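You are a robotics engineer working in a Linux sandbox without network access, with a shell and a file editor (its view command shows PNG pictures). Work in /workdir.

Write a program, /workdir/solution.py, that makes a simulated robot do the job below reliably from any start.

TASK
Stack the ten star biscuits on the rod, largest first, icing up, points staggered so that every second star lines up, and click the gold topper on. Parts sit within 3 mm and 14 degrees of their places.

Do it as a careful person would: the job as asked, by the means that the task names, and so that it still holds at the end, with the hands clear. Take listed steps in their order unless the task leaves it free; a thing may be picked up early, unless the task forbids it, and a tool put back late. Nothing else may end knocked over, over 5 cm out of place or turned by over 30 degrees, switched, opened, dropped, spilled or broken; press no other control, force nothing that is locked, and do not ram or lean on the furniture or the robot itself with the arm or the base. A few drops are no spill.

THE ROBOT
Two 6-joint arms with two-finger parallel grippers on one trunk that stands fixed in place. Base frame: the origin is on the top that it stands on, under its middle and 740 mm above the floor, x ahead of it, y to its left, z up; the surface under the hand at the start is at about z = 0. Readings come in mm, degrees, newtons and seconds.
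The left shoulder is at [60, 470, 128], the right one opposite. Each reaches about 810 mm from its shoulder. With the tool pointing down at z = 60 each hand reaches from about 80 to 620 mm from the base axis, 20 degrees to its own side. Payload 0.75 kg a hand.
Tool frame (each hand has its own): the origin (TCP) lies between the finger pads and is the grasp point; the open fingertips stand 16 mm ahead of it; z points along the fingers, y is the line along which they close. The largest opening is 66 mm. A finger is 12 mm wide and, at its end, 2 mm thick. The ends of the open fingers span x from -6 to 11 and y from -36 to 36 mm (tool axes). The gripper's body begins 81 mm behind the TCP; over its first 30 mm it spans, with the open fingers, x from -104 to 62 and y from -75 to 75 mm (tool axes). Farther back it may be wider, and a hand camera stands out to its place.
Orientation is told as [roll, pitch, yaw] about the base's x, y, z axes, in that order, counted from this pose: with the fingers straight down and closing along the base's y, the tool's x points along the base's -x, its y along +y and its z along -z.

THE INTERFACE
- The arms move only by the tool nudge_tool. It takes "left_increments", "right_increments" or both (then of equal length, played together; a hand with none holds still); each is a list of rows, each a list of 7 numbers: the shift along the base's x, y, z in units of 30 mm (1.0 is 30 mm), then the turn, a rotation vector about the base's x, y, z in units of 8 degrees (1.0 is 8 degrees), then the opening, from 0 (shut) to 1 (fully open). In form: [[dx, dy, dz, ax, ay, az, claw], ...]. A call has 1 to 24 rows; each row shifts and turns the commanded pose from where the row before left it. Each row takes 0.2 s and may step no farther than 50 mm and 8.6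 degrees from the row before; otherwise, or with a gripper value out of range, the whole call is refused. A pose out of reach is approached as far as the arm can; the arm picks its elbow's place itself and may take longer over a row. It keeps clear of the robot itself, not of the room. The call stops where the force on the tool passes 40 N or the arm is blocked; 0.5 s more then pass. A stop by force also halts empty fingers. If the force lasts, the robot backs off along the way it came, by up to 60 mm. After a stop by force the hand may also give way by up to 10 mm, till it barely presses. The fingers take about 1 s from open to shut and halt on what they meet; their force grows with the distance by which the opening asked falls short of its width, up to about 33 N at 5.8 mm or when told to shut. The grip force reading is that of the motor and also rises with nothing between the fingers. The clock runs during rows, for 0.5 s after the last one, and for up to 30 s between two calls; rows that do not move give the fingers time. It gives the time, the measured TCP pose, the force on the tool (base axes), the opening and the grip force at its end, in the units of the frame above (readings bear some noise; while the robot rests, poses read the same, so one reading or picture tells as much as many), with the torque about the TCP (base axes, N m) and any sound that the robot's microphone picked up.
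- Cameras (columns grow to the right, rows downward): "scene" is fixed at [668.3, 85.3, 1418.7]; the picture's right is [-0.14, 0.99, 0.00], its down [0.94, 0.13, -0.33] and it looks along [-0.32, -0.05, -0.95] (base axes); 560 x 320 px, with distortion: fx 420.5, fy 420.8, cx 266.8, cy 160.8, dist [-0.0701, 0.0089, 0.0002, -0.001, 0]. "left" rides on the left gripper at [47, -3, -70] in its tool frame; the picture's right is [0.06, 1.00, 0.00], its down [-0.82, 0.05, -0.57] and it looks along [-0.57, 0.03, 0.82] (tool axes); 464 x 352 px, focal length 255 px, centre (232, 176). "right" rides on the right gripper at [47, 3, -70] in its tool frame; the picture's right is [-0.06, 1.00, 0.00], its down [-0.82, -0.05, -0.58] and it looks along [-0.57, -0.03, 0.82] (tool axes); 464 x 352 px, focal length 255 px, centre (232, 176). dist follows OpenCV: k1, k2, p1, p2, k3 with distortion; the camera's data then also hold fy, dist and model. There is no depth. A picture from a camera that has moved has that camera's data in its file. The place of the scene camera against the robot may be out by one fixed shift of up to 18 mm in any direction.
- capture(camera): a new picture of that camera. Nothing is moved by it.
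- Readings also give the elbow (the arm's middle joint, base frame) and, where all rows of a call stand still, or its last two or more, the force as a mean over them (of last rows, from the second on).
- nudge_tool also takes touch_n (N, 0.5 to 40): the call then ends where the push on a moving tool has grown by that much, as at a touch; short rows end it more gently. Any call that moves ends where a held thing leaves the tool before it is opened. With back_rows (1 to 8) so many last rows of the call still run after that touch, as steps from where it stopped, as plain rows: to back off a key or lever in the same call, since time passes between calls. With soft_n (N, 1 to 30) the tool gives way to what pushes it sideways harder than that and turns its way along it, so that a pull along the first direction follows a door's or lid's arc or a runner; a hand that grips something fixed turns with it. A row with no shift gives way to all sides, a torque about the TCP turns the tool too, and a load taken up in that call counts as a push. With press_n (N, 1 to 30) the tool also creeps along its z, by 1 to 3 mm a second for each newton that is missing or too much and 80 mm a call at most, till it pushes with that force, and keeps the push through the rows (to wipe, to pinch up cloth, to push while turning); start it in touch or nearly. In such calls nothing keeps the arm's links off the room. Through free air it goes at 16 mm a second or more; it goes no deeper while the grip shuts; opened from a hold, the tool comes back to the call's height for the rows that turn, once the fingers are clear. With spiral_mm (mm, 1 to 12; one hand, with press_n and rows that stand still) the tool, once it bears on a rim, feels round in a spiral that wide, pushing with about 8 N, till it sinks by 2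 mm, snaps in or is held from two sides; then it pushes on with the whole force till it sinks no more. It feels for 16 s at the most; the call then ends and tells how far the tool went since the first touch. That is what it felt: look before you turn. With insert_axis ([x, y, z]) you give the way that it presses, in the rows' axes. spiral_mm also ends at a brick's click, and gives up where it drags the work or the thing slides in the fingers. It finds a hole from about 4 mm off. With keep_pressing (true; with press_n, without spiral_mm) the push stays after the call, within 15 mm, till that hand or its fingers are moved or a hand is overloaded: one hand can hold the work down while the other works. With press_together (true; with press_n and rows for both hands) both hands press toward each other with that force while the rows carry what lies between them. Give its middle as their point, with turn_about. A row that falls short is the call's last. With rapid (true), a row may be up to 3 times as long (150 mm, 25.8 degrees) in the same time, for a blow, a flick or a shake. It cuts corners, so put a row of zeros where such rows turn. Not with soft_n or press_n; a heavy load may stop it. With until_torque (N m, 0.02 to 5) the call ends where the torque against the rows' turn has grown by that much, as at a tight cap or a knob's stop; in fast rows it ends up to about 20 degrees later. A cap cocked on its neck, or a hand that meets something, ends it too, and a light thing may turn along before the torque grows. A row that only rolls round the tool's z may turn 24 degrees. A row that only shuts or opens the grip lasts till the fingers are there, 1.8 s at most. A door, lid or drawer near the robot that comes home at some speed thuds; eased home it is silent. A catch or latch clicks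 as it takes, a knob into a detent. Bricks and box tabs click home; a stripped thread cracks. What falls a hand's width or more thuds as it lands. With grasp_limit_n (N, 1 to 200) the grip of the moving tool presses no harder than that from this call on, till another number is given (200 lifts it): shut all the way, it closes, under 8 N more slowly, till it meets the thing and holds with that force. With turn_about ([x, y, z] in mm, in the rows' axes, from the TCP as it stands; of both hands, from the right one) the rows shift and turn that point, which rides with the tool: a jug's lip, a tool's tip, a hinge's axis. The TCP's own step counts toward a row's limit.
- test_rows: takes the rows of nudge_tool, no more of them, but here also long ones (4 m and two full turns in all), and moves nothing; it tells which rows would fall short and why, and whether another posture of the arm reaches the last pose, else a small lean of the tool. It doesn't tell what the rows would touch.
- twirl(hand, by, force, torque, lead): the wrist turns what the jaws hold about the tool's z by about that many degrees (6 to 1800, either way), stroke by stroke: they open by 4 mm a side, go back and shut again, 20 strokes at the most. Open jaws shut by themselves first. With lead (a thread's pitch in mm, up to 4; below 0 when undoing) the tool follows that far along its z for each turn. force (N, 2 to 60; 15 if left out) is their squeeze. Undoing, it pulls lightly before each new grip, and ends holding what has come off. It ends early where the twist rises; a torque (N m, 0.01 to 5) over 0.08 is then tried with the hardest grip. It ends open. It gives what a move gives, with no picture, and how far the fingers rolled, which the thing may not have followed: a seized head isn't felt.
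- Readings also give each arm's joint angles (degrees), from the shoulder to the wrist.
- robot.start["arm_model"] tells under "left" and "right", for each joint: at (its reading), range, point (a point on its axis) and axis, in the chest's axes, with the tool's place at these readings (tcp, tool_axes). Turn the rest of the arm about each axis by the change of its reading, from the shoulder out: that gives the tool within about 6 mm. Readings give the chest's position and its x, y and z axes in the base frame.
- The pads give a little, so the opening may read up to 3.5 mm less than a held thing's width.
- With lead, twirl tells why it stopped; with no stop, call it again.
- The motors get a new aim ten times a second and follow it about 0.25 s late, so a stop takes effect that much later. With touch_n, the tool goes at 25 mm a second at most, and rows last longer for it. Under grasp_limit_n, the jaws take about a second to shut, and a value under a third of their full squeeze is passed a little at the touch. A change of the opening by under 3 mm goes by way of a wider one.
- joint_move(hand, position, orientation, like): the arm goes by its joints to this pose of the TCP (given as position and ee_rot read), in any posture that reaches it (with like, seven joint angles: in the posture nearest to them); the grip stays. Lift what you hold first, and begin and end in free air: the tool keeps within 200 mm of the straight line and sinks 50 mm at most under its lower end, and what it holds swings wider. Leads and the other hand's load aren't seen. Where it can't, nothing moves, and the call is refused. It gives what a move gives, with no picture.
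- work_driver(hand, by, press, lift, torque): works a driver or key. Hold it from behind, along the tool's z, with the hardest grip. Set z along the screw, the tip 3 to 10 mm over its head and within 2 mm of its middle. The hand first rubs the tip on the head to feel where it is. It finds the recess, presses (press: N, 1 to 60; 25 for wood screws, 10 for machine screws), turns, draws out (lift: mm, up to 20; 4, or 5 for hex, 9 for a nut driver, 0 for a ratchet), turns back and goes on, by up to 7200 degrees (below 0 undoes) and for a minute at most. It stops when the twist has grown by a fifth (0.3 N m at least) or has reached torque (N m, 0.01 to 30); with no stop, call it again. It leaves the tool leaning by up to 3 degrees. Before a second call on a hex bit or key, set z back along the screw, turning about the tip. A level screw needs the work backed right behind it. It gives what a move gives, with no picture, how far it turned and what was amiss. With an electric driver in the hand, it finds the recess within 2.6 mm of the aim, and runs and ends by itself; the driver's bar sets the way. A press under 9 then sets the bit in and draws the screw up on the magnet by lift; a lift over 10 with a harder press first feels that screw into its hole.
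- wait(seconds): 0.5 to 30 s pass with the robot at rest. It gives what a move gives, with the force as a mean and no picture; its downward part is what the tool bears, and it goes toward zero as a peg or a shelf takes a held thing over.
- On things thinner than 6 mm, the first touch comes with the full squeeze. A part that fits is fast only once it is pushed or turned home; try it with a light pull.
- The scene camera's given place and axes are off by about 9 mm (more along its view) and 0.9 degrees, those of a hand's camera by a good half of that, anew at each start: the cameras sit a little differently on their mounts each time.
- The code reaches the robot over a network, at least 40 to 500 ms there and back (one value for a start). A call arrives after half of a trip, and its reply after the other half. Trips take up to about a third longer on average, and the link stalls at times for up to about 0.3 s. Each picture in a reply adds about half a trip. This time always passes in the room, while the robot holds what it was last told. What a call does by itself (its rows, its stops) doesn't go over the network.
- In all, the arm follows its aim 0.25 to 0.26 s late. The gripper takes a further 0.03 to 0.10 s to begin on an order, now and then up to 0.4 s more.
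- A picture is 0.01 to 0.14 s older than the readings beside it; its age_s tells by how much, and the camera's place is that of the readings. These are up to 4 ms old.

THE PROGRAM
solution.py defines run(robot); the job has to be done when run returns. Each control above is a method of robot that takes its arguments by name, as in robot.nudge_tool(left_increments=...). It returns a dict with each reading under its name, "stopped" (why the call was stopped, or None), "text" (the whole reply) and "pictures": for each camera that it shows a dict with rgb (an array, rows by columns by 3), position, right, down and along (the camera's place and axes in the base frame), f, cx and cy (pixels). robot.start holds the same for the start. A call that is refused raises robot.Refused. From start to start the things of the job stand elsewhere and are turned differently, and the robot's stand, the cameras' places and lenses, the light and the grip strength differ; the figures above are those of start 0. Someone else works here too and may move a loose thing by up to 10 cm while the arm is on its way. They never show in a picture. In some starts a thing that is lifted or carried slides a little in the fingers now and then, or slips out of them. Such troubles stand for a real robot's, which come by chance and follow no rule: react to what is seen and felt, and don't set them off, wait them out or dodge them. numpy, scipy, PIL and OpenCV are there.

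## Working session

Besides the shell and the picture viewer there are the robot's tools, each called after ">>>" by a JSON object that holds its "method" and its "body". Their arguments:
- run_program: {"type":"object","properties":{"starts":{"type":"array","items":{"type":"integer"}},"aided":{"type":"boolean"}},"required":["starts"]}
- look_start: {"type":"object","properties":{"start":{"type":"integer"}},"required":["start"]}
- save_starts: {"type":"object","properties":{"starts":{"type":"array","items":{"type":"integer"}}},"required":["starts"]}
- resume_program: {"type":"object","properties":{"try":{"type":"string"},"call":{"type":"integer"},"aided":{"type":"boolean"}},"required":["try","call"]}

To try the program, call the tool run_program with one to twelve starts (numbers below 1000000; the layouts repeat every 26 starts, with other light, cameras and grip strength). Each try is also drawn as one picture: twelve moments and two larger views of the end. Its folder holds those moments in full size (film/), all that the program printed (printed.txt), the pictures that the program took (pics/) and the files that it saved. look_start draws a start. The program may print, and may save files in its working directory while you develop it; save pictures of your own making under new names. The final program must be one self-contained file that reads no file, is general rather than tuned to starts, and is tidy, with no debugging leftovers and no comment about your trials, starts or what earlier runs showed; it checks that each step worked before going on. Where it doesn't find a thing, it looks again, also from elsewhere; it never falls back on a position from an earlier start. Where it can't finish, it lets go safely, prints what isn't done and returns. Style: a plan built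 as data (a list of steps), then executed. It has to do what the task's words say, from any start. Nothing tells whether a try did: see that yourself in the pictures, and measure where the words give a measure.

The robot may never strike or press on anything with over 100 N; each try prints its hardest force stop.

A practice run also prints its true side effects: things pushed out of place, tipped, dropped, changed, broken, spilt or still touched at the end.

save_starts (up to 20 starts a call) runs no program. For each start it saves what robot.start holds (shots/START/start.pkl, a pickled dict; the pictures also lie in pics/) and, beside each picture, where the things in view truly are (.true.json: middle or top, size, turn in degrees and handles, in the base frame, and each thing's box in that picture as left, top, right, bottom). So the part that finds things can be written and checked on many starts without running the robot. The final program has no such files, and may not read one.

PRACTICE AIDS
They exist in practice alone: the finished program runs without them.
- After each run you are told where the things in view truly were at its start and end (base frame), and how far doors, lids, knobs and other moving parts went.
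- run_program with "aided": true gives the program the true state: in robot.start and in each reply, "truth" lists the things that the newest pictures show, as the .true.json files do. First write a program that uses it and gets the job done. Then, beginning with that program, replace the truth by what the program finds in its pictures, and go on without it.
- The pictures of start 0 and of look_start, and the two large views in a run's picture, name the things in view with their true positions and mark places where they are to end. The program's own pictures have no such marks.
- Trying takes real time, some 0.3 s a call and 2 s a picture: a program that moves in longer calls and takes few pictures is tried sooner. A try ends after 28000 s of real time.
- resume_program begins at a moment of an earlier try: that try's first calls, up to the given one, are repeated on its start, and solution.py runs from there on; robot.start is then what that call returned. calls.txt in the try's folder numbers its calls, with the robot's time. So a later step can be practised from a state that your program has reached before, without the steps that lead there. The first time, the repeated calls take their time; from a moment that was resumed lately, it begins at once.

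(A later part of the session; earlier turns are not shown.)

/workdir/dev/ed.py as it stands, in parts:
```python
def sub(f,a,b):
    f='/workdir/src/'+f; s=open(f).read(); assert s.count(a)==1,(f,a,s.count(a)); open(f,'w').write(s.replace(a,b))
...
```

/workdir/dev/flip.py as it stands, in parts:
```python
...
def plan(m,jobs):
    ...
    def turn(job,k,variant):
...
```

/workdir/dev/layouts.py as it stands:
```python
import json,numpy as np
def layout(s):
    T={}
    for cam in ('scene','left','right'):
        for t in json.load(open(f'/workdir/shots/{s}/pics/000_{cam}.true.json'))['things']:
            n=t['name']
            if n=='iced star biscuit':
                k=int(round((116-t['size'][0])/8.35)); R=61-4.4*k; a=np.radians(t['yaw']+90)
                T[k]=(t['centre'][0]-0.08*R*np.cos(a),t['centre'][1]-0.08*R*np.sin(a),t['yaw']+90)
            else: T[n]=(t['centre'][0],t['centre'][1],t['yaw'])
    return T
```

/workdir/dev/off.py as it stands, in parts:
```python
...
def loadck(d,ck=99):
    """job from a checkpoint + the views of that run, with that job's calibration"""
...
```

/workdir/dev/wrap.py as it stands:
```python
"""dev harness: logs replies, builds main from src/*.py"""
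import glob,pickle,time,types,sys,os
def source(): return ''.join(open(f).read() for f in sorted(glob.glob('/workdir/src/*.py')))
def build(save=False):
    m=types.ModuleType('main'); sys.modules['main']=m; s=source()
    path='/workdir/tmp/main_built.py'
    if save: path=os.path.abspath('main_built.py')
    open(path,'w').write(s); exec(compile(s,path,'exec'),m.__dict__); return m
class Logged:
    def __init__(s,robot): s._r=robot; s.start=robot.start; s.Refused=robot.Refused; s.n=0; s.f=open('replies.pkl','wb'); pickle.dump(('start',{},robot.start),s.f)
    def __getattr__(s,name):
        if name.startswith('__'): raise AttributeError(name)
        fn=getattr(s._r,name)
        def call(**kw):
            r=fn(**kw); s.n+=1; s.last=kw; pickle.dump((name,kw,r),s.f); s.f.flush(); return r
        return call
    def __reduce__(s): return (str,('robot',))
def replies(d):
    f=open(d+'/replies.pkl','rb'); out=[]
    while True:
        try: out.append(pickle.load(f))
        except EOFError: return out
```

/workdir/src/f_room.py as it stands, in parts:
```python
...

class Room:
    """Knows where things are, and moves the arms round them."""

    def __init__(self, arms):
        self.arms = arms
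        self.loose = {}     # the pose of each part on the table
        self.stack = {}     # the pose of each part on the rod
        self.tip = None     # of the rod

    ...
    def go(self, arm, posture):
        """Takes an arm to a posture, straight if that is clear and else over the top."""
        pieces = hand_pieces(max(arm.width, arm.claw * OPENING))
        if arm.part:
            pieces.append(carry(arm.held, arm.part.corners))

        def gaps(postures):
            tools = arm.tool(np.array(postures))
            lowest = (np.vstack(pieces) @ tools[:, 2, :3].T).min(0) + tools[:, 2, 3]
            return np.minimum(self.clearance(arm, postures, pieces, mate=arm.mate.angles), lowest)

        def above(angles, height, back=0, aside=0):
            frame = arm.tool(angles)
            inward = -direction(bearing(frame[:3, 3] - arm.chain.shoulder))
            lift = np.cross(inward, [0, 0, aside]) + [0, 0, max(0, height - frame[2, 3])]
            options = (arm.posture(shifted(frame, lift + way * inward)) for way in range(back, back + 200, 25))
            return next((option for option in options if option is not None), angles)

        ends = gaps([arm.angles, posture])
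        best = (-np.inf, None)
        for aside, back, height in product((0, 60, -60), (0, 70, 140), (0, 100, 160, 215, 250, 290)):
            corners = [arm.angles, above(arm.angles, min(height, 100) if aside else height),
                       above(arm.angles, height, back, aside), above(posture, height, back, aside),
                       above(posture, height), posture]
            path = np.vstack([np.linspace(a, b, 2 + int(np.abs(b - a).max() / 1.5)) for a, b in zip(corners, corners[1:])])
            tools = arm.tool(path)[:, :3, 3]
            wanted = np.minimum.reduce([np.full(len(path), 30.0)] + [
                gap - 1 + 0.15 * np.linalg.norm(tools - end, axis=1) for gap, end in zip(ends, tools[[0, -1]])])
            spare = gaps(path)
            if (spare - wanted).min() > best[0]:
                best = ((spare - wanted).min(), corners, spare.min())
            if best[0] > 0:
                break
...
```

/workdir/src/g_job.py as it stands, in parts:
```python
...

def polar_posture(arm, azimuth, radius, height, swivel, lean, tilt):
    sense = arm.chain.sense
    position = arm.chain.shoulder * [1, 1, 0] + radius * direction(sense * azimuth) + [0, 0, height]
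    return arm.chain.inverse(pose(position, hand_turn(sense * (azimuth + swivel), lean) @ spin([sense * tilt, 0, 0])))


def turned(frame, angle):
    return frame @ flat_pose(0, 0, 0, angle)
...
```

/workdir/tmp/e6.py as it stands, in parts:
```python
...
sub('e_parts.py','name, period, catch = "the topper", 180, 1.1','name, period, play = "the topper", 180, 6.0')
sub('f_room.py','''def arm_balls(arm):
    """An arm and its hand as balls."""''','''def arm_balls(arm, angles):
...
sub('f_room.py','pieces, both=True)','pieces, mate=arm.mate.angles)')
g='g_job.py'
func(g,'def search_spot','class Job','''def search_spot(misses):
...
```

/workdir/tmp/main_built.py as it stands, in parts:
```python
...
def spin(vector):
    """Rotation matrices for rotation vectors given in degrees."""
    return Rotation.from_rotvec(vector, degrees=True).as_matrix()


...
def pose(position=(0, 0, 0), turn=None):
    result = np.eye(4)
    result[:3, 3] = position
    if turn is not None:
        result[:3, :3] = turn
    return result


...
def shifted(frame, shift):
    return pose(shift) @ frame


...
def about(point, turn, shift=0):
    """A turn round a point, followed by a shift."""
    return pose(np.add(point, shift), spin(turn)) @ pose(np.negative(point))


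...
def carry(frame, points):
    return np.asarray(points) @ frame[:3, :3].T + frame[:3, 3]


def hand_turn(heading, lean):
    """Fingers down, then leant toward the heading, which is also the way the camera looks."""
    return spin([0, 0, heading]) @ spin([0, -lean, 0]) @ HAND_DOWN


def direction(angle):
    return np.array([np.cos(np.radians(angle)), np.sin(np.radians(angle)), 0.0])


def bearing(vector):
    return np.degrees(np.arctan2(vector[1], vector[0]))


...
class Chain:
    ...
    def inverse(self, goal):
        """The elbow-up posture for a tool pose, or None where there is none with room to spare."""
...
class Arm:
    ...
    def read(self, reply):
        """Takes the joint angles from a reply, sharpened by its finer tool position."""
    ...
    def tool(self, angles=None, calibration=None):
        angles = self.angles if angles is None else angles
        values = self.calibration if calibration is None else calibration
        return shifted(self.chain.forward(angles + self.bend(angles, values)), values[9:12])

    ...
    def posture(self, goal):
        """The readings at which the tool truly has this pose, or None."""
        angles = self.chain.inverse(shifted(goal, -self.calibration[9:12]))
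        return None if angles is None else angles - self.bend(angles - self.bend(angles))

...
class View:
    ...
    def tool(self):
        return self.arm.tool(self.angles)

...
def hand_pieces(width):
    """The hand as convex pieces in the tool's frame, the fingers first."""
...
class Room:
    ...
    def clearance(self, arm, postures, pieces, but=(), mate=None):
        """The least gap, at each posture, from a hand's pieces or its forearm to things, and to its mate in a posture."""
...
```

```bash
cd /workdir && cat tmp/fl.py && python tmp/fl.py 051; cat dev/lt.py dev/show.py dev/drive.py
```

```text
import sys; sys.path.insert(0,'/workdir/dev')
from tr import *
for d in sorted(glob.glob(f'runs/{sys.argv[1]}*')):
    T=truths(d); print(d); k=0
    for l in open(d+'/log.txt'):
        if l[0]!='[': continue
        n=int(l[1:l.index(']')])
        if ' FLIP ' in l: k=int(l.split()[2]); n0=n; head=l.strip()
        if 'TROUBLE' in l or 'SHOVED' in l or 'BUG' in l or ('stray' in l and 'None' not in l): print('   ',l[:90].strip().replace('array',''),next((T[i][k][[0,1,2,4]].round() for i in range(n,min(n+12,len(T))) if k in T[i]),''))
        if 'SEEN' in l:
            spot=nums(head.split('[')[2].split(']')[0]); yaw=float(head.split()[-1]); h=np.array([np.cos(np.radians(yaw)),np.sin(np.radians(yaw))])
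            seq=[]
            for i in range(n0+1,n+1):
                if k in T[i]:
                    s='%.0f/%.0f/%.0f'%((T[i][k][:2]-spot)@h,T[i][k][2],T[i][k][4])
                    if not seq or seq[-1]!=s: seq.append(s)
            print('  ',' '.join(head.split()[2:12]),'|',*seq[-8:])
runs/051_start0
    [75] TROUBLE the right arm was stopped: stopped in row 8 (right hand): the held thing left [ 557. -395.   14.  176.]
    [83]   stray star 1 2 (([ 561., -384.,    9.]), 180) [ 559. -394.    6.  180.]
   0 right A down rel 27 lean -66 first 93 | -49/59/87 -50/59/86 -36/57/72 -29/49/51 -20/39/36 -20/39/35 -16/34/29 -10/6/0
   0 right B up rel 27 lean -66 first 93 | -74/97/94 -72/66/93 -72/59/93 -62/59/99 -61/59/100 -46/56/114 -32/50/128 -39/6/180
    [189]   stray star 1 2 (([ 202., -275.,   12.]), 176) [ 201. -282.    6.  180.]
   0 right C down rel 28 lean -66 first 94 | -62/60/87 -47/59/87 -34/58/75 -27/49/51 -26/49/51 10/54/59 11/113/60 11/114/60
   0 right A down rel 57 lean -66 first 123 | -32/61/57 -33/53/58 -25/48/48 -20/41/39 -24/32/27 -84/20/14 -116/6/0 -126/6/0
   0 right B up rel 27 lean -66 first 93 | -62/65/93 -52/65/102 -51/65/102 -37/61/115 -21/54/129 -25/42/136 -25/35/143 -24/6/180
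    [309]   stray star 1 2 (([ 205., -255.,   11.]), 177) [ 202. -250.    6.  180.]
    [336] TROUBLE the right arm was stopped: stopped in row 11 (right hand): the held thing le [ 204. -253.   37.   45.]
   0 right C down rel 28 lean -66 first 94 | -62/63/86 -61/57/86 -51/56/81 -36/53/67 -27/37/45 -29/36/43 -17/7/1 -16/6/0
    [346] TROUBLE star 3 is not where it was [ 192. -251.    6.    0.]
   2 left N up rel 30 lean -64 first 94 | -35/101/89 -41/96/96 -44/63/94 -44/56/94 -48/56/90 -48/47/90
    [378]   stray star 3 2 (([271., 359.,  44.]), 89) [281. 354.  47.  90.]
    [384] SHOVED star 3 [244. 375.   0.] [235. 382.   6.   0.]
    [384] TROUBLE star 3 did not lie flat and free [235. 382.   6.   0.]
   2 left N up rel 30 lean -64 first 94 | -31/115/80 -51/89/95 -53/57/94 -53/51/94 -57/50/90 -56/39/90
    [440]   stray star 3 12 (([202., 329.,  43.]), 89) [204. 326.  39.  90.]
    [447] SHOVED star 3 [171. 329.   0.] [159. 328.   6.   0.]
    [447] TROUBLE star 3 did not lie flat and free [159. 328.   6.   0.]
   2 left N up rel 30 lean -64 first 94 | -90/187/81 -48/95/96 -48/63/94 -48/56/95 -53/56/90 -50/47/90
runs/051_start1
   0 right B up rel 27 lean -66 first 93 | -58/100/89 -61/97/94 -65/68/93 -64/59/93 -54/59/103 -75/46/90
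    [98]   stray star 1 4 (([ 257., -436.,   49.]), 87) [ 257. -435.   46.   90.]
    [104] SHOVED star 1 [ 248. -471.    0.] [ 224. -494.    6.    0.]
    [104] TROUBLE star 1 did not lie flat and free [ 224. -494.    6.    0.]
    [136] TROUBLE the right arm was stopped: stopped in row 11 (right hand): the held thing le [ 289. -359.   40.  136.]
   0 right C up rel 27 lean -66 first 93 | -54/72/94 -53/65/94 -41/64/104 -27/61/116 -26/61/116 -9/40/136 -13/38/140 -5/6/180
    [148]   stray star 1 2 (([ 279., -369.,   15.]), 176) [ 293. -357.    6.  180.]
    [154] SHOVED star 1 [ 279. -332.    0.] [ 294. -353.    6.  180.]
    [154] TROUBLE star 1 did not lie flat and free [ 294. -353.    6.  180.]
    [162]   stray star 1 2 (([ 282., -366.,   11.]), 177) [ 294. -353.    6.  180.]
   0 right A down rel 27 lean -66 first 93 | -54/60/87 -39/59/86 -27/57/72 -20/47/48 -20/47/47 -11/38/35 -5/33/28 -3/6/0
   0 right B up rel 27 lean -66 first 93 | -46/64/105 -32/61/116 -15/53/131 -15/53/132 18/60/132 21/118/132 20/119/132 21/119/132
    [250] TROUBLE the right arm was stopped: stopped in row 11 (right hand): the held thing le [ 378. -346.   38.  143.]
   0 right C up rel 57 lean -66 first 123 | -24/111/133 -25/79/133 -23/69/133 -10/60/131 -8/38/143 -12/37/145 -9/6/180
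    [262]   stray star 1 2 (([ 370., -353.,    9.]), 178) [ 381. -341.    6.  180.]
   0 right A down rel 27 lean -66 first 93 | -58/67/87 -58/59/87 -46/59/80 -34/57/66 -20/50/51 -14/38/34 -9/31/26 -7/6/0
   2 left N up rel 30 lean -64 first 94 | -45/140/92 -46/89/94 -48/63/94 -47/56/94 -51/55/90 -51/44/90
    [328]   stray star 3 2 (([439., 328.,  43.]), 89) [435. 339.  44.  90.]
    [334] SHOVED star 3 [412. 344.   0.] [388. 366.  44.  90.]
    [334] TROUBLE star 3 did not lie flat and free [388. 366.  44.  90.]
    [375]   stray star 3 12 (([393., 356.,  42.]), 90) [388. 366.  44.  90.]
    [382] SHOVED star 3 [378. 329.   0.] [363. 318.   6.   0.]
    [382] TROUBLE star 3 did not lie flat and free [363. 318.   6.   0.]
    [392]   stray star 3 4 (([367., 314.,   9.]), 1) [363. 318.   6.   0.]
    [398] SHOVED star 3 [389. 336.   0.] [406. 372.   6.   0.]
    [398] TROUBLE star 3 did not lie flat and free [406. 372.   6.   0.]
   2 left N up rel 24 lean -66 first 90 | -28/132/80 -34/88/88 -34/61/90 -34/55/90 -35/55/90 -33/44/90
    [441]   stray star 3 8 (([551., 337.,  41.]), 90) [549. 350.  44.  90.]
    [447] SHOVED star 3 [566. 310.   0.] [573. 302.   6.   0.]
    [447] TROUBLE star 3 did not lie flat and free [573. 302.   6.   0.]
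   2 left N up rel 30 lean -64 first 94 | -55/113/94 -55/86/94 -57/54/94 -57/48/94 -60/47/90 -61/39/90
runs/051_start5
   0 right A up rel 27 lean -66 first 93 | -67/59/93 -57/59/102 -39/54/120 -27/50/129 -26/50/129 -18/39/145 -13/32/153 -13/6/180
    [99]   stray star 1 4 (([ 290., -324.,   11.]), 177) [ 280. -330.    6.  180.]
   0 right B down rel 28 lean -66 first 94 | -56/68/86 -57/60/86 -46/59/81 -46/59/80 -33/56/66 -21/49/50 -29/38/41 -33/6/0
    [164] TROUBLE the right arm was stopped: stopped in row 11 (right hand): the held thing le [ 270. -321.   36.  137.]
   0 right C up rel 27 lean -66 first 93 | -68/59/94 -56/59/103 -56/59/104 -41/56/117 -41/55/117 -25/36/137 -27/34/140 -19/6/180
    [180]   stray star 1 4 (([ 282., -312.,   16.]), 171) [ 278. -321.    6.  180.]
    [186] SHOVED star 1 [ 291. -277.    0.] [ 285. -305.    6.  180.]
    [186] TROUBLE star 1 did not lie flat and free [ 285. -305.    6.  180.]
    [198]   stray star 1 4 (([ 288., -293.,    8.]), 178) [ 285. -305.    6.  180.]
   0 right A down rel 27 lean -66 first 93 | -45/59/84 -32/57/69 -31/57/69 -23/49/50 -23/48/50 -13/38/35 -9/33/29 -7/6/0
   0 right B up rel 27 lean -66 first 93 | -67/68/94 -68/59/94 -57/59/103 -40/56/116 -26/49/130 -33/42/136 -33/36/143 -32/6/180
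    [293]   stray star 1 4 (([ 282., -307.,   13.]), 178) [ 271. -306.    6.  180.]
    [319] TROUBLE the right arm was stopped: stopped in row 11 (right hand): the held thing le [ 278. -314.   41.   45.]
   0 right C down rel 28 lean -66 first 94 | -58/68/86 -56/60/87 -46/59/80 -34/57/67 -22/41/45 -25/38/41 -14/7/1 -14/6/0
   2 left N up rel 31 lean -64 first 95 | -53/140/95 -54/90/96 -55/57/95 -54/50/95 -55/50/93 -60/50/87 -58/50/91 -58/50/90
    [428]   stray star 3 12 (([163., 360.,  53.]), 89) [162. 364.  50.  90.]
    [435] SHOVED star 3 [155. 330.   0.] [160. 288.  44.  90.]
    [435] TROUBLE star 3 did not lie flat and free [160. 288.  44.  90.]
    [445]   stray star 3 4 (([154., 285.,  42.]), 89) [160. 288.  44.  90.]
    [451] SHOVED star 3 [162. 254.   0.] [182. 205.  44.  90.]
    [451] TROUBLE star 3 did not lie flat and free [182. 205.  44.  90.]
    [461]   stray star 3 4 (([176., 201.,  43.]), 89) [182. 205.  44.  90.]
    [467] SHOVED star 3 [145. 201.   0.] [128. 204.   6.   0.]
    [467] TROUBLE star 3 did not lie flat and free [128. 204.   6.   0.]
    [483] TROUBLE the right arm has no clear way [128. 206.  53.   0.]
    [485] TROUBLE the right arm has no clear way [128. 207.  57.   0.]
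    [487] TROUBLE the right arm has no clear way [129. 207.  60.   0.]
"""log with truth: lt.py RUN from to part"""
import sys; sys.path.insert(0,'/workdir/dev')
from tr import *
d=glob.glob(f'/workdir/runs/{sys.argv[1]}')[0]; a,b=int(sys.argv[2]),int(sys.argv[3]); k=sys.argv[4]; k=int(k) if k.isdigit() else k
T=truths(d); done=-1
first=int(re.match(r'\[(\d+)',open(d+'/log.txt').readline()).group(1))
for l in open(d+'/log.txt'):
    if l[0]!='[': continue
    n=int(l[1:l.index(']')])
    if a<=n<=b:
        s=re.sub(r' +',' ',l.rstrip()).replace('[ ','[').replace(' ]',']').replace(' locate','').replace('the topper','T')[:125]
        if 'locate' in l and n!=done:
            done=n; s+=' || '+' '.join('%g'%round(x,1) for x in T[n-first].get(k,[]))+' | '+' '.join('%g'%x for x in T[n-first].get('rod',[]))
        print(s)
import sys; sys.path.insert(0,'/workdir/dev')
from off import *
job,views=loadck(sys.argv[1]); cols=int(sys.argv[2]); sc=float(sys.argv[3])
ims=[]
for n in map(int,sys.argv[4:]):
    im=cv2.resize(views[n].rgb.astype(np.uint8)[:,:,::-1],None,fx=sc,fy=sc,interpolation=cv2.INTER_CUBIC); cv2.putText(im,str(n),(5,18),0,.6,(0,0,255),2); ims.append(im)
sheet(ims,cols)
"""dev driver: logging + checkpoints around the real program"""
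import os; os.environ.setdefault('OMP_NUM_THREADS','1')
import sys,pickle,functools,traceback,time,numpy as np
import wrap
np.set_printoptions(precision=2,suppress=True,linewidth=200)
def instrument(m,robot,out):
    def log(*a): print(f'[{robot.n}]',*a,file=out); out.flush()
    def brief(F): return np.r_[F[:3,3],m.spin_of(F[:3,:3]@m.spin([0,0,-m.bearing(F[:3,0])]))[:2],m.bearing(F[:3,0])]
    def after(obj,name,fn):
        f=getattr(obj,name)
        @functools.wraps(f)
        def g(*a,**k):
            r=f(*a,**k)
            try: fn(r,*a,**k)
            except Exception as e: log('logfail',name,repr(e))
            return r
        setattr(obj,name,g)
    def loc(r,shape,views,*a,**k):
        v=views[-1]; H=np.linalg.inv(next((x.tool() for x in m.JOB.arms if x.part is shape),v.tool))@r[0]; lev=m.hand_turn(0,24)
        log('  locate',shape.name,brief(r[0]).round(1),'%.2f'%r[1],'in hand',brief(m.pose((0,0,0),lev)@H).round(1),'w',v.width)
    after(m,'locate',loc)
    after(m,'fit_rod',lambda r,views,g,*a,**k:log('  rod',r[0],'share',r[1]))
    def err(arm,goal):
        T=arm.tool();p=arm.held[:3,3] if arm.part else m.TIP_FRONT;B=m.spin([0,0,-m.bearing(-goal[:3,0])])
        return np.r_[B@(m.carry(T,p)-m.carry(goal,p)),B@m.difference(T,goal)[3:]]
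    after(m.Arm,'glide',lambda r,arm,goal,*a,**k:log(' glide z=%.1f'%goal[2,3],'err',err(arm,goal).round(1),'F',arm.force))
    def err2(arm,goal,p):
        B=m.spin([0,0,-m.bearing(-goal[:3,0])]); e=-arm.miss(goal,p); return np.r_[B@e[:3],B@e[3:]].round(1)
    after(m.Arm,'centre',lambda r,arm,goal,p,*a,**k:log(' centre','err',err2(arm,goal,p),'q',arm.angles.round(0)))
    after(m.Arm,'plunge',lambda r,arm,goal,p,d:log(' plunge %.1f'%d,'err',err2(arm,goal,p),'F',arm.force))
    after(m.Arm,'grip',lambda r,arm,w,**k:log(' grip %.1f'%w,'->',arm.width,arm.reply[arm.side+'_grip_force']))
    def ch(r,job,part,*a,**k): r[1] and log('choose',part.name,r[1].side,brief(r[2]),'lean',r[3],'cost %.1f'%r[0])
    after(m.Job,'choose',ch)
    after(m.Job,'probe',lambda r,job,arm,g:log('PROBE',arm.part.name,arm.side,r))
    after(m.Job,'line_up',lambda r,job,arm:log('LINEUP',job.room.tip,job.misses[arm.part]))
    after(m.Job,'straighten',lambda r,job,arm,*a:log('STRAIGHTEN',m.lean_of(arm.held).round(1),a))
    after(m.Arm,'read',lambda r,arm,reply:reply.get('heard') and log('HEARD',reply['heard']))
    after(m.Job,'post_witness',lambda r,job,arm,yaw:log('LINEUP',job.room.tip,'witness',job.witness and (job.witness.tool()[:3,3].round(),brief(job.witness.tool())[5].round()),yaw))
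    after(m,'find_stray',lambda r,star,views:log('  stray',star.name,len(views),None if r is None else (m.carry(r,[0,0,6]).round(),round(m.tilt_of(r)))))
    after(m.Job,'shove',lambda r,job,star,f:log('SHOVED',star.name,job.last_seen[star].round()))
    after(m,'fit_stub',lambda r,views,g:log('  stub',r))
    fol=m.Arm.follow; rec=open('follow.pkl','wb')
    def follow(arm,postures,**k):
        b,l=arm.angles.copy(),arm.lag.copy(); fol(arm,postures,**k)
        rows=robot.last.get(arm.side+'_increments'); pickle.dump(dict(n=robot.n,side=arm.side,before=b,lag=l,path=np.array(postures),after=arm.angles,lag2=arm.lag,F=arm.force,load=arm.chain.load(b),held=bool(arm.part)),rec); rec.flush()
    m.Arm.follow=follow
    for name in ('survey','stack','crown','withdraw','recover'):
        def w(f):
            def g(*a,**k):
                try: return f(*a,**k)
                except m.Trouble: raise
                except Exception: log('BUG',traceback.format_exc()); print('BUG'); raise
            return g
        setattr(m.Job,name,w(getattr(m.Job,name)))
    init=m.Trouble.__init__
    def ti(s,*a): init(s,*a); log('TROUBLE',*a); print(robot.n,*a)
    m.Trouble.__init__=ti
    return log
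def drive(robot,plan=None,resume=None,patch=None):
    """resume=(run dir, step index)"""
    m=wrap.build(True); robot=wrap.Logged(robot); out=open('log.txt','w'); log=instrument(m,robot,out); m.log=log
    if patch: patch(m)
    first=0
    if resume:
        first=resume[1]; robot.n,job=pickle.load(open(f'/workdir/runs/{resume[0]}/ck{first}.pkl','rb')); job.robot=robot
        for a in job.arms: a.robot=robot; pass
        for st in job.stars: st.__init__(st.k)
        job.arms[0].mate,job.arms[1].mate=job.arms[::-1]
        for key,val in dict(last_seen={},misses=m.Counter(),witness=None,searches=m.Counter(),vain=[]).items(): vars(job).setdefault(key,val)
    else: job=m.Job(robot)
    m.JOB=job
    for i,(step,*args) in list(enumerate(plan(m) if plan else [p[1:] for p in m.PLAN]))[first:]:
        pickle.dump((robot.n,job),open(f'ck{i}.pkl','wb')); log('=== step',i,step if isinstance(step,str) else '',args)
        try:
            if callable(step): step(job,*args)
            elif hasattr(job,'attempt'):
                t=job.attempt(step,*args)
                if t: print('gave up at',step,args,repr(t)); break
            else: getattr(job,step)(*args)
        except Exception as e:
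            traceback.print_exc(file=out); print('failed at',step,args,repr(e)); break
    pickle.dump((robot.n,job),open(f'ck99.pkl','wb'))
    out.close()
```

```bash
cd /workdir && python dev/lt.py 051_start5 425 490 2 | cut -c1-170 | grep -v 'centre\|plunge' | head -70
```

```text
[426] star 3 [198.2 -58. 46. 0. 0. 0.] 0.00 in hand [-177. 103.6 -156.4 0.9 1.3 -42.2] w 65.9 || 161.8 364 50 0 90 | 198 -62 77 -96 0
[428] star 3 [198.2 -58. 46. 0. 0. 0.] 0.00 in hand [28.8 178.1 -194. 0.2 -2.5 -72.3] w 65.9 || 161.8 364 50 0 90 | 198 -62 77 -96 0
[428] stray star 3 12 (array([163., 360., 53.]), 89)
[430] grip 0.0 -> 0.0 22.9
[432] glide z=80.9 err [-0.5 -2.3 -1.2 -0.3 0.2 -0.] F [-2.7 1.2 7.1]
[433] glide z=80.9 err [-0. 2.1 -1. 0.6 0. -0.4] F [-3.4 10.9 2.7]
[434] glide z=95.9 err [0.3 -0.2 0.4 0. -0.2 0.] F [2.7 -1.2 -10.3]
[435] glide z=141.3 err [0.9 -1. 0.5 0. -0.3 -0.1] F [2.4 -0.5 -8.6]
[435] SHOVED star 3 [155. 330. 0.]
[435] TROUBLE star 3 did not lie flat and free
[436] glide z=157.8 err [-0.6 0.1 -0.1 -0. 0. 0.1] F [2. -2.2 -7.9]
[437] glide z=202.8 err [0.3 -0.2 0.4 -0. -0. 0.4] F [2.8 -1.3 -8.1]
[439] star 3 [198.2 -58. 46. 0. 0. 0.] 0.00 in hand [318.8 -131.4 77.2 -17.4 -44.3 52.3] w 65.9 || 160.2 287.9 44 179 90 | 198 -62 77 -96 0
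[441] star 3 [198.2 -58. 46. 0. 0. 0.] 0.00 in hand [285.1 119.5 101.3 14.3 -51.3 99.1] w 65.9 || 160.2 287.9 44 179 90 | 198 -62 77 -96 0
[441] stray star 3 2 None
[443] star 3 [198.2 -58. 46. 0. 0. 0.] 0.00 in hand [379.8 -135.5 -10.6 15. -43.2 51.8] w 65.9 || 160.2 287.9 44 179 90 | 198 -62 77 -96 0
[445] star 3 [198.2 -58. 46. 0. 0. 0.] 0.00 in hand [428.2 -213.8 127.4 -17. -44.8 67.2] w 65.9 || 160.2 287.9 44 179 90 | 198 -62 77 -96 0
[445] stray star 3 4 (array([154., 285., 42.]), 89)
[446] grip 0.0 -> 0.2 20.1
[448] glide z=73.3 err [1.3 -0.7 -0. -0.1 -0.6 0.2] F [1.3 1.2 6.5]
[449] glide z=73.3 err [-0.1 -0.3 -1. -0.1 -0.1 0.] F [-5.9 10. 6.2]
[450] glide z=88.3 err [0. 1.1 -0.9 -0.1 0.2 0.1] F [0.3 -0.7 -9.7]
[451] glide z=128.3 err [-0.5 0. 0. -0.1 -0.1 0.1] F [0.5 -1. -8.9]
[451] SHOVED star 3 [162. 254. 0.]
[451] TROUBLE star 3 did not lie flat and free
[452] glide z=144.3 err [-0.4 0.2 -0.3 -0. 0.1 0.2] F [0.6 -0.9 -8.2]
[453] glide z=184.8 err [-0.9 -0.1 -1.5 -0.4 -0.3 -0.2] F [-9.2 6.6 -5.]
[455] star 3 [198.2 -58. 46. 0. 0. 0.] 0.00 in hand [317.2 -131. 84.4 -18. -45.4 52.4] w 66.2 || 182.2 204.8 44 177 90 | 198 -62 77 -96 0
[457] star 3 [198.2 -58. 46. 0. 0. 0.] 0.00 in hand [285.2 120.9 102. 14.7 -51.4 99.3] w 66.2 || 182.2 204.8 44 177 90 | 198 -62 77 -96 0
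[457] stray star 3 2 None
[459] star 3 [198.2 -58. 46. 0. 0. 0.] 0.00 in hand [379.8 -136.8 -10.5 14.7 -43.4 51.5] w 66.2 || 182.2 204.8 44 177 90 | 198 -62 77 -96 0
[461] star 3 [198.2 -58. 46. 0. 0. 0.] 0.00 in hand [364.5 -57.3 -238.4 -1. -4.1 62.4] w 66.2 || 182.2 204.8 44 177 90 | 198 -62 77 -96 0
[461] stray star 3 4 (array([176., 201., 43.]), 89)
[462] grip 0.0 -> 0.0 20.7
[464] glide z=74.5 err [-0.9 1.9 0.1 0.1 0.3 0.2] F [0.3 -1.8 5.8]
[465] glide z=74.5 err [0.6 1.3 2.7 0.2 -0.7 0.3] F [5.7 -12.2 -0.8]
[466] glide z=93.2 err [0.9 0.2 -0.9 0.1 -0.1 -0.1] F [0.8 -1.6 -8.9]
[467] glide z=137.2 err [0.9 0.5 -0.5 0.1 0.1 -0.2] F [-1. -1.6 -8.5]
[467] SHOVED star 3 [145. 201. 0.]
[467] TROUBLE star 3 did not lie flat and free
[468] glide z=152.7 err [-0. 0.3 1. -0. -0.1 0.1] F [-0.8 -0.9 -8.5]
[469] glide z=198.8 err [1.3 -0.4 0.9 -0.2 -0.5 -0.] F [1.1 -1.4 -7.9]
[471] star 3 [198.2 -58. 46. 0. 0. 0.] 0.00 in hand [282.3 121.9 103. 14.7 -51.7 99.7] w 66.0 || 128.2 204 6 106 0 | 198 -62 77 -96 0
[471] choose star 3 right [127.5 204.64 0. 0. 0. 106.] lean 30 cost 1.7
[475] star 3 [126.5 204.4 -1.7 0. -0.2 105.9] 1.00 in hand [16.9 -3.5 -55.8 -1.2 4.1 0.] w 65.9 || 128.2 204 6 106 0 | 198 -62 77 -96 0
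[476] glide z=41.7 err [-1.4 0.5 -4.6 0. 0.4 0.2] F [2.8 12.3 3.9]
[477] star 3 [126.4 204.6 -1.4 -0. -0.1 106.] 1.00 in hand [11. 0.6 -40.1 0.3 6.7 -0.2] w 65.9 || 128.2 204 6 106 0 | 198 -62 77 -96 0
[480] glide z=21.2 err [-1.2 1.5 -1.9 0.3 0.1 0.1] F [-5.4 -26.8 1.2]
[481] grip 0.0 -> 56.6 28.7
[482] glide z=65.7 err [1.4 -0.2 -0.5 0.2 0.4 -0.] F [-0.8 -2.8 -8.6]
[483] star 3 [125.4 206.1 44.7 -0.2 -0.1 106.] 1.00 in hand [15. -0.1 -22.1 -0.5 5.8 -0.1] w 56.6 || 128.2 206 53 106 0 | 198 -62 77 -96 0
[483] choose star 3 right [100. -200. 0. 0. 0. 6.] lean 30 cost 5.3
[483] FLIP 2 right N up rel 30 lean -64 first 94 [100. -200.] 150.0
[483] TROUBLE the right arm has no clear way
[484] grip 0.0 -> 56.6 28.4
[485] star 3 [125.9 207.2 49.6 0.2 -0.2 106.1] 1.00 in hand [15. -0.1 -22.1 -0.5 5.8 -0.1] w 56.6 || 128.2 207 57 106 0 | 198 -62 77 -96 0
[485] choose star 3 right [100. -200. 0. 0. 0. 6.] lean 30 cost 5.3
[485] FLIP 2 right N up rel 30 lean -64 first 94 [100. -200.] 150.0
[485] TROUBLE the right arm has no clear way
[486] grip 0.0 -> 56.6 28.5
[487] star 3 [126.1 207.6 52.5 0.5 -0.3 106.] 1.00 in hand [14.9 -0.2 -22.1 -0.6 5.8 -0.1] w 56.6 || 129.2 207 60 106 0 | 198 -62 77 -96 0
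[487] choose star 3 right [100. -200. 0. 0. 0. 6.] lean 30 cost 5.3
[487] FLIP 2 right N up rel 30 lean -64 first 94 [100. -200.] 150.0
[487] TROUBLE the right arm has no clear way
```

```bash
cd /workdir && cat src/c_vision.py
```

```text
# ---------------------------------------------------------------- pictures

def camera_pose(picture):
    axes = np.array([picture["right"], picture["down"], picture["along"]]).T
    return pose(picture["position"], Rotation.from_matrix(axes).as_matrix())


def sample(image, pixels):
    """Interpolates an image at pixel positions; NaN outside it."""
    return ndimage.map_coordinates(image, [pixels[..., 1] - 0.5, pixels[..., 0] - 0.5], order=1, cval=np.nan)


def hull_of(corners):
    return corners[cv2.convexHull(corners.astype(np.float32), returnPoints=False)[:, 0]]


def outside(pixels, corners):
    """How far pixels lie outside the convex hull of some corners; below zero within it."""
    hull = hull_of(corners)
    normals = (np.roll(hull, -1, 0) - hull)[:, ::-1] * [1, -1]
    normals /= np.linalg.norm(normals, axis=1)[:, None] + 1e-9
    return (pixels @ normals.T - (hull * normals).sum(1)).max(1)


class View:
    """A picture from a hand's camera with the posture at which it was taken."""

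    def __init__(self, arm, picture, angles):
        self.arm, self.angles, self.width = arm, angles, arm.width
        self.rgb = picture["rgb"].astype(np.float32)
        self.focal, self.centre = picture["f"], np.array([picture["cx"], picture["cy"]])
        red, green, blue = np.moveaxis(self.rgb, -1, 0)
        self.vivid = green - 0.4 * red - 0.6 * blue    # near zero for wood, dough and all greys
        self.golden = np.minimum(self.vivid, 0.23 * red + 0.13 * green - 0.36 * blue)    # and for icing too
        self.warmth = (red - blue) / (red + green + blue + 20)
        self.redness = (red - green) / (red + green + blue + 20)
        self.iced = (self.vivid > 20) & (green > red + 8)
        self.baked = (self.redness > 0.095) & (self.golden < 12)
        dark = (cv2.GaussianBlur(self.rgb.max(-1), (0, 0), 1) < 0.45 * np.percentile(self.rgb.max(-1), 80))
        labels, _ = ndimage.label(dark & (self.vivid < 12) & (np.abs(red - blue) < 25))
        self.hidden = ndimage.binary_dilation((np.bincount(labels.ravel()) > 3000)[labels] & (labels > 0),
                                              iterations=3)    # by the fingers

    @property
    def tool(self):
        return self.arm.tool(self.angles)

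    @property
    def camera(self):
        return self.tool @ self.arm.mount()

    def project(self, points, camera=None):
        local = carry(np.linalg.inv(self.camera if camera is None else camera), points)
        return local[..., :2] / np.maximum(local[..., 2:], 1e-3) * self.focal + self.centre

    def hide(self, pieces, frame, margin=4):
        """Marks what some convex pieces cover as hidden too."""
        cover = np.zeros(self.hidden.shape, np.uint8)
        for piece in pieces:
            cv2.fillConvexPoly(cover, hull_of(self.project(carry(frame, piece))).astype(np.int32), 1)
        self.hidden = self.hidden | ndimage.binary_dilation(cover, iterations=margin)

    def shows(self, pixels):
        """Which pixels lie in the picture and are not hidden."""
        return sample(self.hidden.astype(np.float32), pixels) < 0.01

    def rays(self, pixels):
        """Lines of sight in the camera's frame."""
        return np.c_[(pixels - self.centre) / self.focal, np.ones(len(pixels))]

    def cast(self, pixels, height, camera=None):
        """Where lines of sight meet a level plane, and the size of a pixel there."""
        camera = self.camera if camera is None else camera
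        rays = self.rays(pixels) @ camera[:3, :3].T
        depth = (height - camera[2, 3]) / np.minimum(rays[:, 2], -1e-3)
        return camera[:3, 3] + rays * depth[:, None], np.abs(depth) / self.focal

    def normals(self, points, tangents, camera):
        along = self.project(points + 0.01 * tangents, camera) - self.project(points, camera)
        return along[:, ::-1] * [-1, 1] / (np.linalg.norm(along, axis=1)[:, None] + 1e-12)

    def contrast(self, image, points, tangents, shifts, gap, camera):
        """How much an image rises across each edge point of a model, at each of some shifts of the model."""
        pixels, step = self.project(points + shifts[:, None], camera), gap * self.normals(points, tangents, camera)
        return np.nan_to_num(sample(image, pixels + step) - sample(image, pixels - step))

    def edges(self, image, points, tangents, reach, camera):
        """Seeks the steepest rise of an image across the projected edges of a model."""
        pixels, normals = self.project(points, camera), self.normals(points, tangents, camera)
        offsets = np.arange(-reach - 1, reach + 1.1, 0.5)
        profiles = sample(cv2.GaussianBlur(image, (0, 0), 0.7), pixels[:, None] + normals[:, None] * offsets[:, None])
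        rises = np.nan_to_num(profiles[:, 3:] - profiles[:, :-3])
        best = np.clip(rises.argmax(1), 1, rises.shape[1] - 2)
        before, rise, after = (rises[np.arange(len(best)), best + step] for step in (-1, 0, 1))
        offset = offsets[best] + 0.75 + 0.25 * (after - before) / np.maximum(2 * rise - before - after, 1e-6)
        peak = (rise >= before) & (rise >= after)
        return Edges(self, pixels + normals * np.where(peak, offset, 0)[:, None], normals, rise * peak)

    def outlines(self, image, mask, least):
        """Sub-pixel outlines of the blobs in a mask, where an image falls to half, less what borders on the fingers."""
        labels, _ = ndimage.label(mask)
        for label, box in enumerate(ndimage.find_objects(labels), 1):
            box = tuple(slice(max(side.start - 4, 0), side.stop + 4) for side in box)
            blob, values = labels[box] == label, image[box]
            core = ndimage.binary_erosion(blob).astype(np.float32)
            if blob.sum() < least or not core.any():
                continue
            weight = cv2.GaussianBlur(core, (0, 0), 4)
            level = values - cv2.GaussianBlur(values * core, (0, 0), 4) / (weight + 1e-6) / 2
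            usable = ndimage.binary_dilation(blob, iterations=2) & (weight > 1e-3) & ~self.hidden[box]
            points = []
            for step, (a, b) in (((1, 0), (np.s_[:, :-1], np.s_[:, 1:])), ((0, 1), (np.s_[:-1], np.s_[1:]))):
                crossing = (level[a] * level[b] < 0) & usable[a] & usable[b]
                share = level[a][crossing] / (level[a][crossing] - level[b][crossing])
                points.append(np.argwhere(crossing)[:, ::-1] + np.outer(share, step))
            corner = np.array([box[1].start, box[0].start]) + 0.5
            yield np.vstack(points) + corner, np.argwhere(blob)[:, ::-1] + corner

    def icing(self):
        return self.outlines(self.vivid, self.iced, 70)

    def gold(self):
        mask = ndimage.binary_opening((self.golden > np.minimum(19, 4 + 0.1 * self.rgb[..., 0])) & (self.redness > 0))
        return [(self.halfway(outline, self.golden), area) for outline, area in self.outlines(self.golden, mask, 50)]

    def dough(self):
        image, mask = self.redness - 0.03, ndimage.binary_opening(self.baked)
        return [(self.halfway(outline, image), area) for outline, area in self.outlines(image, mask, 70)]

    def halfway(self, pixels, image):
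        """Moves a blob's outline to where the light is halfway between that on its two sides."""
        slopes = np.array([sample(slope, pixels) for slope in np.gradient(cv2.GaussianBlur(image, (0, 0), 1))[::-1]]).T
        outward = -slopes / (np.linalg.norm(slopes, axis=1)[:, None] + 1e-9)
        spots = pixels[:, None] + outward[:, None] * np.arange(-1.5, 3.6, 0.25)[:, None]
        light = np.stack([sample(self.rgb[..., colour], spots) for colour in range(3)], -1)
        change = light - light[:, :1]
        shares = (change * change[:, -1:]).sum(-1) / ((change[:, -1:] ** 2).sum(-1) + 1e-9)
        within = np.clip((0.7 - np.maximum.accumulate(shares, axis=1)) / 0.4, 0, 1).sum(1)
        moved = pixels + outward * (0.25 * within[:, None] - 1.625)
        return moved[np.isfinite(within) & self.shows(np.nan_to_num(spots[:, -3]))]


@dataclass
class Edges:
    """Where the edges of a model were found in a picture, and how strong they are."""
    view: View
    pixels: np.ndarray
    normals: np.ndarray
    strength: np.ndarray

    def errors(self, points, camera=None):
        return ((self.view.project(points, camera) - self.pixels) * self.normals).sum(1)


def finger_outline(width):
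    """Points and tangents on the outline of both fingers, as the hand's camera sees it."""
    points, tangents = [], []
    for side in (-1, 1):
        inner, outer = np.array([0, side * width / 2, 0]), np.array([0, side * (width / 2 + 1.47), 0])
        for corner, way, spots, sense in (
                (TIP_FRONT + inner, [-0.35, 0.1 * side, -1], np.linspace(3, 30, 12), 1),
                (TIP_FRONT + inner, [1, 0, 0], np.linspace(2, 8, 10), -1),
                (TIP_BACK + outer, [0.2, 0.45 * side, -1], np.linspace(3, 22, 12), -1)):
            points.append(corner + np.outer(spots, way))
            tangents.append(np.outer(np.full(len(spots), sense * side), way))
    return np.vstack(points), np.vstack(tangents)


def icing_error(points, notch):
    """Signed distance of points in a star's frame from the nearest edge of its icing."""
    radius = np.hypot(points[:, 0], points[:, 1])
    angle = np.abs(wrap(np.arctan2(points[:, 1], points[:, 0]), 0.4 * np.pi))
    flank = radius * np.sin(angle + FLANK) - notch * np.sin(0.2 * np.pi + FLANK)
    return np.where(radius < (ICING_HOLE + notch) / 2, ICING_HOLE - radius, flank)


def on_straight_edges(points, notch):
    """False near the points' ends, where the pearls sit."""
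    return np.hypot(points[:, 0], points[:, 1]) < 2.0 * notch - 5.0


@dataclass
class Sighting:
    """A star as one picture shows it."""
    view: View
    outline: np.ndarray
    place: np.ndarray    # x, y, yaw and the radius of the icing's notches
    misfit: float
    share: float         # how much of the outline is seen

    @property
    def frame(self):
        return flat_pose(*self.place[:2], 0, self.place[2])


def fit_flat_star(view, outline, guesses, height=THICK):
    """Fits a level star to an outline, from the best of some guesses."""
    points, pixel = view.cast(outline[::max(1, len(outline) // 200)], height)

    def local(place):
        cos, sin = np.cos(np.radians(place[2])), np.sin(np.radians(place[2]))
        return (points[:, :2] - place[:2]) @ np.array([[cos, -sin], [sin, cos]])

    def cost(place):
        return np.minimum(np.abs(icing_error(local(place), place[3]) / pixel), 4).mean()

    place = min(guesses, key=cost)
    place = solve(lambda p: (icing_error(local(p), p[3]) / pixel, []), place, (3.0, 1.5))
    used = on_straight_edges(local(place), place[3])
    if used.sum() < 15:
        return None
    place = solve(lambda p: ((icing_error(local(p), p[3]) / pixel)[used], []), place, (0.6,))
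    errors = np.abs(icing_error(local(place), place[3]) / pixel)
    spots = local(place)[(errors < 1.5) & (np.hypot(*local(place).T) > 0.8 * place[3])]
    sectors = np.bincount((np.degrees(np.arctan2(spots[:, 1], spots[:, 0])) % 360 // 18).astype(int), minlength=20)
    return Sighting(view, outline, place, np.percentile(errors[used], 70), (sectors > 0).mean())


def flat_stars(view, height=THICK):
    """All stars that lie level in a picture and show most of their outline."""
    found = []
    for outline, area in view.icing():
        points, pixel = view.cast(area, height)
        if len(outline) < 30 or pixel.max() > 2.6:
            continue
        middle = points[:, :2].mean(0)
        size = np.sqrt(((points[:, :2] - middle) ** 2).sum(1).mean()) / 1.07
        guesses = [np.r_[middle + size * np.array([dx, dy]), yaw, size * scale]
                   for yaw in range(0, 72, 12) for scale in (0.95, 1.1)
                   for dx, dy in ((0, 0), (0.25, 0), (-0.25, 0), (0, 0.25), (0, -0.25))]
        star = fit_flat_star(view, outline, guesses, height)
        if star and star.misfit < 0.9 and star.share >= 0.7 and 7 < star.place[3] < 36:
            found.append(star)
    return found
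```

```bash
cd /workdir && cat dev/off.py && cat > tmp/g1.py <<'EOF'
import sys; sys.path.insert(0,'/workdir/dev')
from off import *
import pickle
job,views=loadck('051_start5')
arm=job.arms[1]; print(arm.angles, arm.tool()[:3,3], job.arms[0].angles, job.arms[0].tool()[:3,3], job.room.tip)
pieces=m.hand_pieces(arm.width)+[m.carry(arm.held,arm.part.corners)]
print(job.room.clearance(arm,[arm.angles],pieces,mate=arm.mate.angles))
for h in (50,100,160,215,250,290):
    f=arm.tool(); f[2,3]=h; p=arm.posture(f); print(h,p if p is None else (p.round(),job.room.clearance(arm,[p],pieces,mate=arm.mate.angles),job.room.clearance(arm,[p],pieces)))
EOF
python tmp/g1.py
```

```text
import sys,pickle; sys.path.insert(0,'/workdir/dev')
import wrap; m=wrap.build(); import numpy as np, cv2
from layouts import layout
np.set_printoptions(precision=2,suppress=True,linewidth=170)
class R: pass
def load(d):
    rep=wrap.replies(d); r=R(); r.start=rep[0][2]
    arms={s:m.Arm(r,s) for s in('left','right')}; views=[]
    for i,(name,kw,x) in enumerate(rep[1:],1):
        if name=='capture':
            if kw['camera']=='scene': continue
            a=arms[kw['camera']]; v=m.View(a,x['pictures'][a.side],a.angles); v.n=i; views.append(v)
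        elif 'left_position' in x:
            for a in arms.values():
                if a.side+'_increments' in kw or name=='wait': a.read(x)
    return r,arms,views
def draw(v,pts=(),scale=2,cols=((0,0,255),(255,0,0),(0,255,255),(255,0,255))):
    im=cv2.resize(v.rgb.astype(np.uint8)[:,:,::-1],None,fx=scale,fy=scale,interpolation=cv2.INTER_CUBIC)
    for P,c in zip(pts,cols):
        for p in np.reshape(P,(-1,2)):
            if np.isfinite(p).all() and np.abs(p).max()<3000: cv2.circle(im,(int(p[0]*scale),int(p[1]*scale)),1,c,-1)
    return im
def sheet(ims,cols,out='/workdir/tmp/a.png'):
    ims=list(ims)
    while len(ims)%cols: ims.append(ims[0]*0)
    cv2.imwrite(out,np.vstack([np.hstack(ims[i:i+cols]) for i in range(0,len(ims),cols)]))
def loadck(d,ck=99):
    """job from a checkpoint + the views of that run, with that job's calibration"""
    _,job=pickle.load(open(f'/workdir/runs/{d}/ck{ck}.pkl','rb')); rep=wrap.replies('/workdir/runs/'+d); views={}
    first=min(int(l[1:l.index(']')]) for l in open(f'/workdir/runs/{d}/log.txt') if l[0]=='[')
    arms={a.side:a for a in job.arms}
    for i,(name,kw,x) in enumerate(rep):
        if name=='capture':
            if kw['camera']=='scene': continue
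            a=arms[kw['camera']]; p=x['pictures'][a.side]; views[first+i]=m.View(a,p,a.angles)
        elif 'left_position' in x:
            for a in arms.values(): a.read(x)
    return job,views
[ 79.11  52.23  41.83  16.4   60.58 -32.28] [130.79 191.09  72.85] [ -0.11 -19.54 105.2   -0.4   93.53  -0.09] [315.63 475.74 253.35] [198.17 -58.01 151.11]
[39.03]
50 (array([ 79.,  53.,  45.,  17.,  57., -33.]), array([16.45]), array([16.45]))
100 (array([ 79.,  52.,  37.,  16.,  65., -31.]), array([66.02]), array([66.02]))
160 None
215 None
250 None
290 None
```

```bash
cd /workdir && cat > tmp/g2.py <<'EOF'
import sys; sys.path.insert(0,'/workdir/dev')
from off import *
import pickle,flip
from main import *
job,views=loadck('051_start5')
arm=job.arms[1]; m.log=print
flip.plan(m,[])
go=job.room.go
class Stop(Exception): pass
def g(arm,p):
    global P; P=p; raise Stop
job.room.go=g
try: job.turn(2,'N')
except Stop: pass
print(P,arm.tool(P)[:3,3])
pieces=m.hand_pieces(arm.width)+[m.carry(arm.held,arm.part.corners)]
print(job.room.clearance(arm,[P],pieces,mate=arm.mate.angles))
def above(angles, height, back=0, aside=0):
    frame = arm.tool(angles)
    inward = -direction(bearing(frame[:3, 3] - arm.chain.shoulder))
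    lift = np.cross(inward, [0, 0, aside]) + [0, 0, max(0, height - frame[2, 3])]
    options = (arm.posture(shifted(frame, lift + way * inward)) for way in range(back, back + 200, 25))
    return next((option for option in options if option is not None), angles)
for h in (160,215,250,290):
    c=[arm.angles,above(arm.angles,h),above(P,h),P]
    print(h,[arm.tool(x)[:3,3].round() for x in c]); print(np.array(c).round())
    for a,b in zip(c,c[1:]): print('  ',job.room.clearance(arm,np.linspace(a,b,12),pieces,mate=arm.mate.angles).round(), job.room.clearance(arm,np.linspace(a,b,12),pieces).min().round())
EOF
python tmp/g2.py
```

```text
FLIP 2 right N up rel 30 lean -64 first 94 [ 100. -200.] 150.0
[102.53  14.6  119.62 -40.07  98.98 -33.43] [ 133.96 -219.6   108.03]
[32.79]
160 [array([131., 191.,  73.]), array([128., 166., 160.]), array([ 134., -220.,  160.]), array([ 134., -220.,  108.])]
[[ 79.  52.  42.  16.  61. -32.]
 [ 79.  43.  42.  15.  69. -30.]
 [103.   8. 116. -41. 106. -40.]
 [103.  15. 120. -40.  99. -33.]]
   [39. 47. 55. 63. 65. 67. 69. 72. 73. 75. 75. 74.] 39.0
   [ 74.  54.  34.  13.  -9. -18. -27. -43. -29.   2.  17.  38.] -43.0
   [38. 38. 38. 35. 31. 31. 32. 32. 32. 32. 33. 33.] 31.0
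215 [array([131., 191.,  73.]), array([125., 141., 215.]), array([ 134., -220.,  215.]), array([ 134., -220.,  108.])]
[[ 79.  52.  42.  16.  61. -32.]
 [ 79.  37.  42.  15.  75. -29.]
 [103.   3. 111. -44. 114. -48.]
 [103.  15. 120. -40.  99. -33.]]
   [39. 52. 63. 67. 70. 74. 75. 73. 71. 69. 67. 65.] 39.0
   [ 65.  45.  25.   5. -16. -15. -28. -39. -23.   6.  37.  52.] -39.0
   [52. 51. 50. 50. 47. 37. 35. 35. 33. 33. 33. 33.] 33.0
250 [array([131., 191.,  73.]), array([123., 117., 250.]), array([ 134., -220.,  250.]), array([ 134., -220.,  108.])]
[[ 79.  52.  42.  16.  61. -32.]
 [ 79.  31.  46.  15.  77. -28.]
 [103.   1. 107. -46. 118. -53.]
 [103.  15. 120. -40.  99. -33.]]
   [39. 56. 65. 69. 72. 74. 71. 68. 65. 62. 59. 55.] 39.0
   [ 55.  35.  15.  -5.  -3. -13. -37. -29. -16.  12.  40.  60.] -37.0
   [60. 58. 54. 48. 47. 47. 42. 33. 34. 33. 33. 33.] 33.0
290 [array([131., 191.,  73.]), array([120.,  92., 290.]), array([ 134., -220.,  108.]), array([ 134., -220.,  108.])]
[[ 79.  52.  42.  16.  61. -32.]
 [ 78.  27.  45.  15.  82. -27.]
 [103.  15. 120. -40.  99. -33.]
 [103.  15. 120. -40.  99. -33.]]
   [39. 60. 67. 72. 74. 71. 68. 64. 60. 55. 51. 46.] 39.0
   [ 46.  31.  15.  -2. -17. -11. -24. -38. -23.  -9.   8.  33.] -38.0
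   [33. 33. 33. 33. 33. 33. 33. 33. 33. 33. 33. 33.] 33.0
```

```bash
cd /workdir && cat dev/ed.py && cat > tmp/e9.py <<'EOF'
import sys; sys.path.insert(0,'/workdir/dev')
from ed import *
sub('f_room.py','''        ends = gaps([arm.angles, posture])
        best = (-np.inf, None)
        for aside, back, height in product((0, 60, -60), (0, 70, 140), (0, 100, 160, 215, 250, 290)):
            corners = [arm.angles, above(arm.angles, min(height, 100) if aside else height),
                       above(arm.angles, height, back, aside), above(posture, height, back, aside),
                       above(posture, height), posture]
''','''        def routes():
            for aside, back, height in product((0, 60, -60), (0, 70, 140), (0, 100, 160, 215, 250, 290)):
                yield [arm.angles, above(arm.angles, min(height, 100) if aside else height),
                       above(arm.angles, height, back, aside), above(posture, height, back, aside),
                       above(posture, height), posture]
            for radius, azimuth, height in product((400, 260), (45, 20, 70), (160, 250)):
                yield [arm.angles, above(arm.angles, height), polar_posture(arm, azimuth, radius, 270, 0, 0, 0),
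                       above(posture, height), posture]

        ends = gaps([arm.angles, posture])
        best = (-np.inf, None)
        for corners in routes():
''')
sub('f_room.py','''straight if that is clear and else over the top.''','''straight if that is clear and else over the top or round about.''')
a='''def polar_posture(arm, azimuth, radius, height, swivel, lean, tilt):
    sense = arm.chain.sense
    position = arm.chain.shoulder * [1, 1, 0] + radius * direction(sense * azimuth) + [0, 0, height]
    return arm.chain.inverse(pose(position, hand_turn(sense * (azimuth + swivel), lean) @ spin([sense * tilt, 0, 0])))


'''
sub('g_job.py',a,'')
sub('f_room.py','class Room:',a+'class Room:')
EOF
python tmp/e9.py; cat > tmp/g3.py <<'EOF'
exec(open('/workdir/tmp/g2.py').read().split('print(P,')[0])
print([m.polar_posture(arm,a,r,270,0,0,0) is not None for r in (400,260) for a in (45,20,70)])
arm.travel=lambda *p:print([arm.tool(x)[:3,3].round() for x in p])
go(arm,P)
EOF
python tmp/g3.py
```

```text
def sub(f,a,b):
    f='/workdir/src/'+f; s=open(f).read(); assert s.count(a)==1,(f,a,s.count(a)); open(f,'w').write(s.replace(a,b))
def func(f,start,end,new):
    f='/workdir/src/'+f; s=open(f).read(); i=s.index(start); j=s.index(end,i+1) if end else len(s); open(f,'w').write(s[:i]+new+s[j:])
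FLIP 2 right N up rel 30 lean -64 first 94 [ 100. -200.] 150.0
[True, True, True, True, True, True]
[array([123., 117., 250.]), array([ 149., -222.,  271.]), array([ 134., -220.,  250.]), array([ 134., -220.,  108.])]
```

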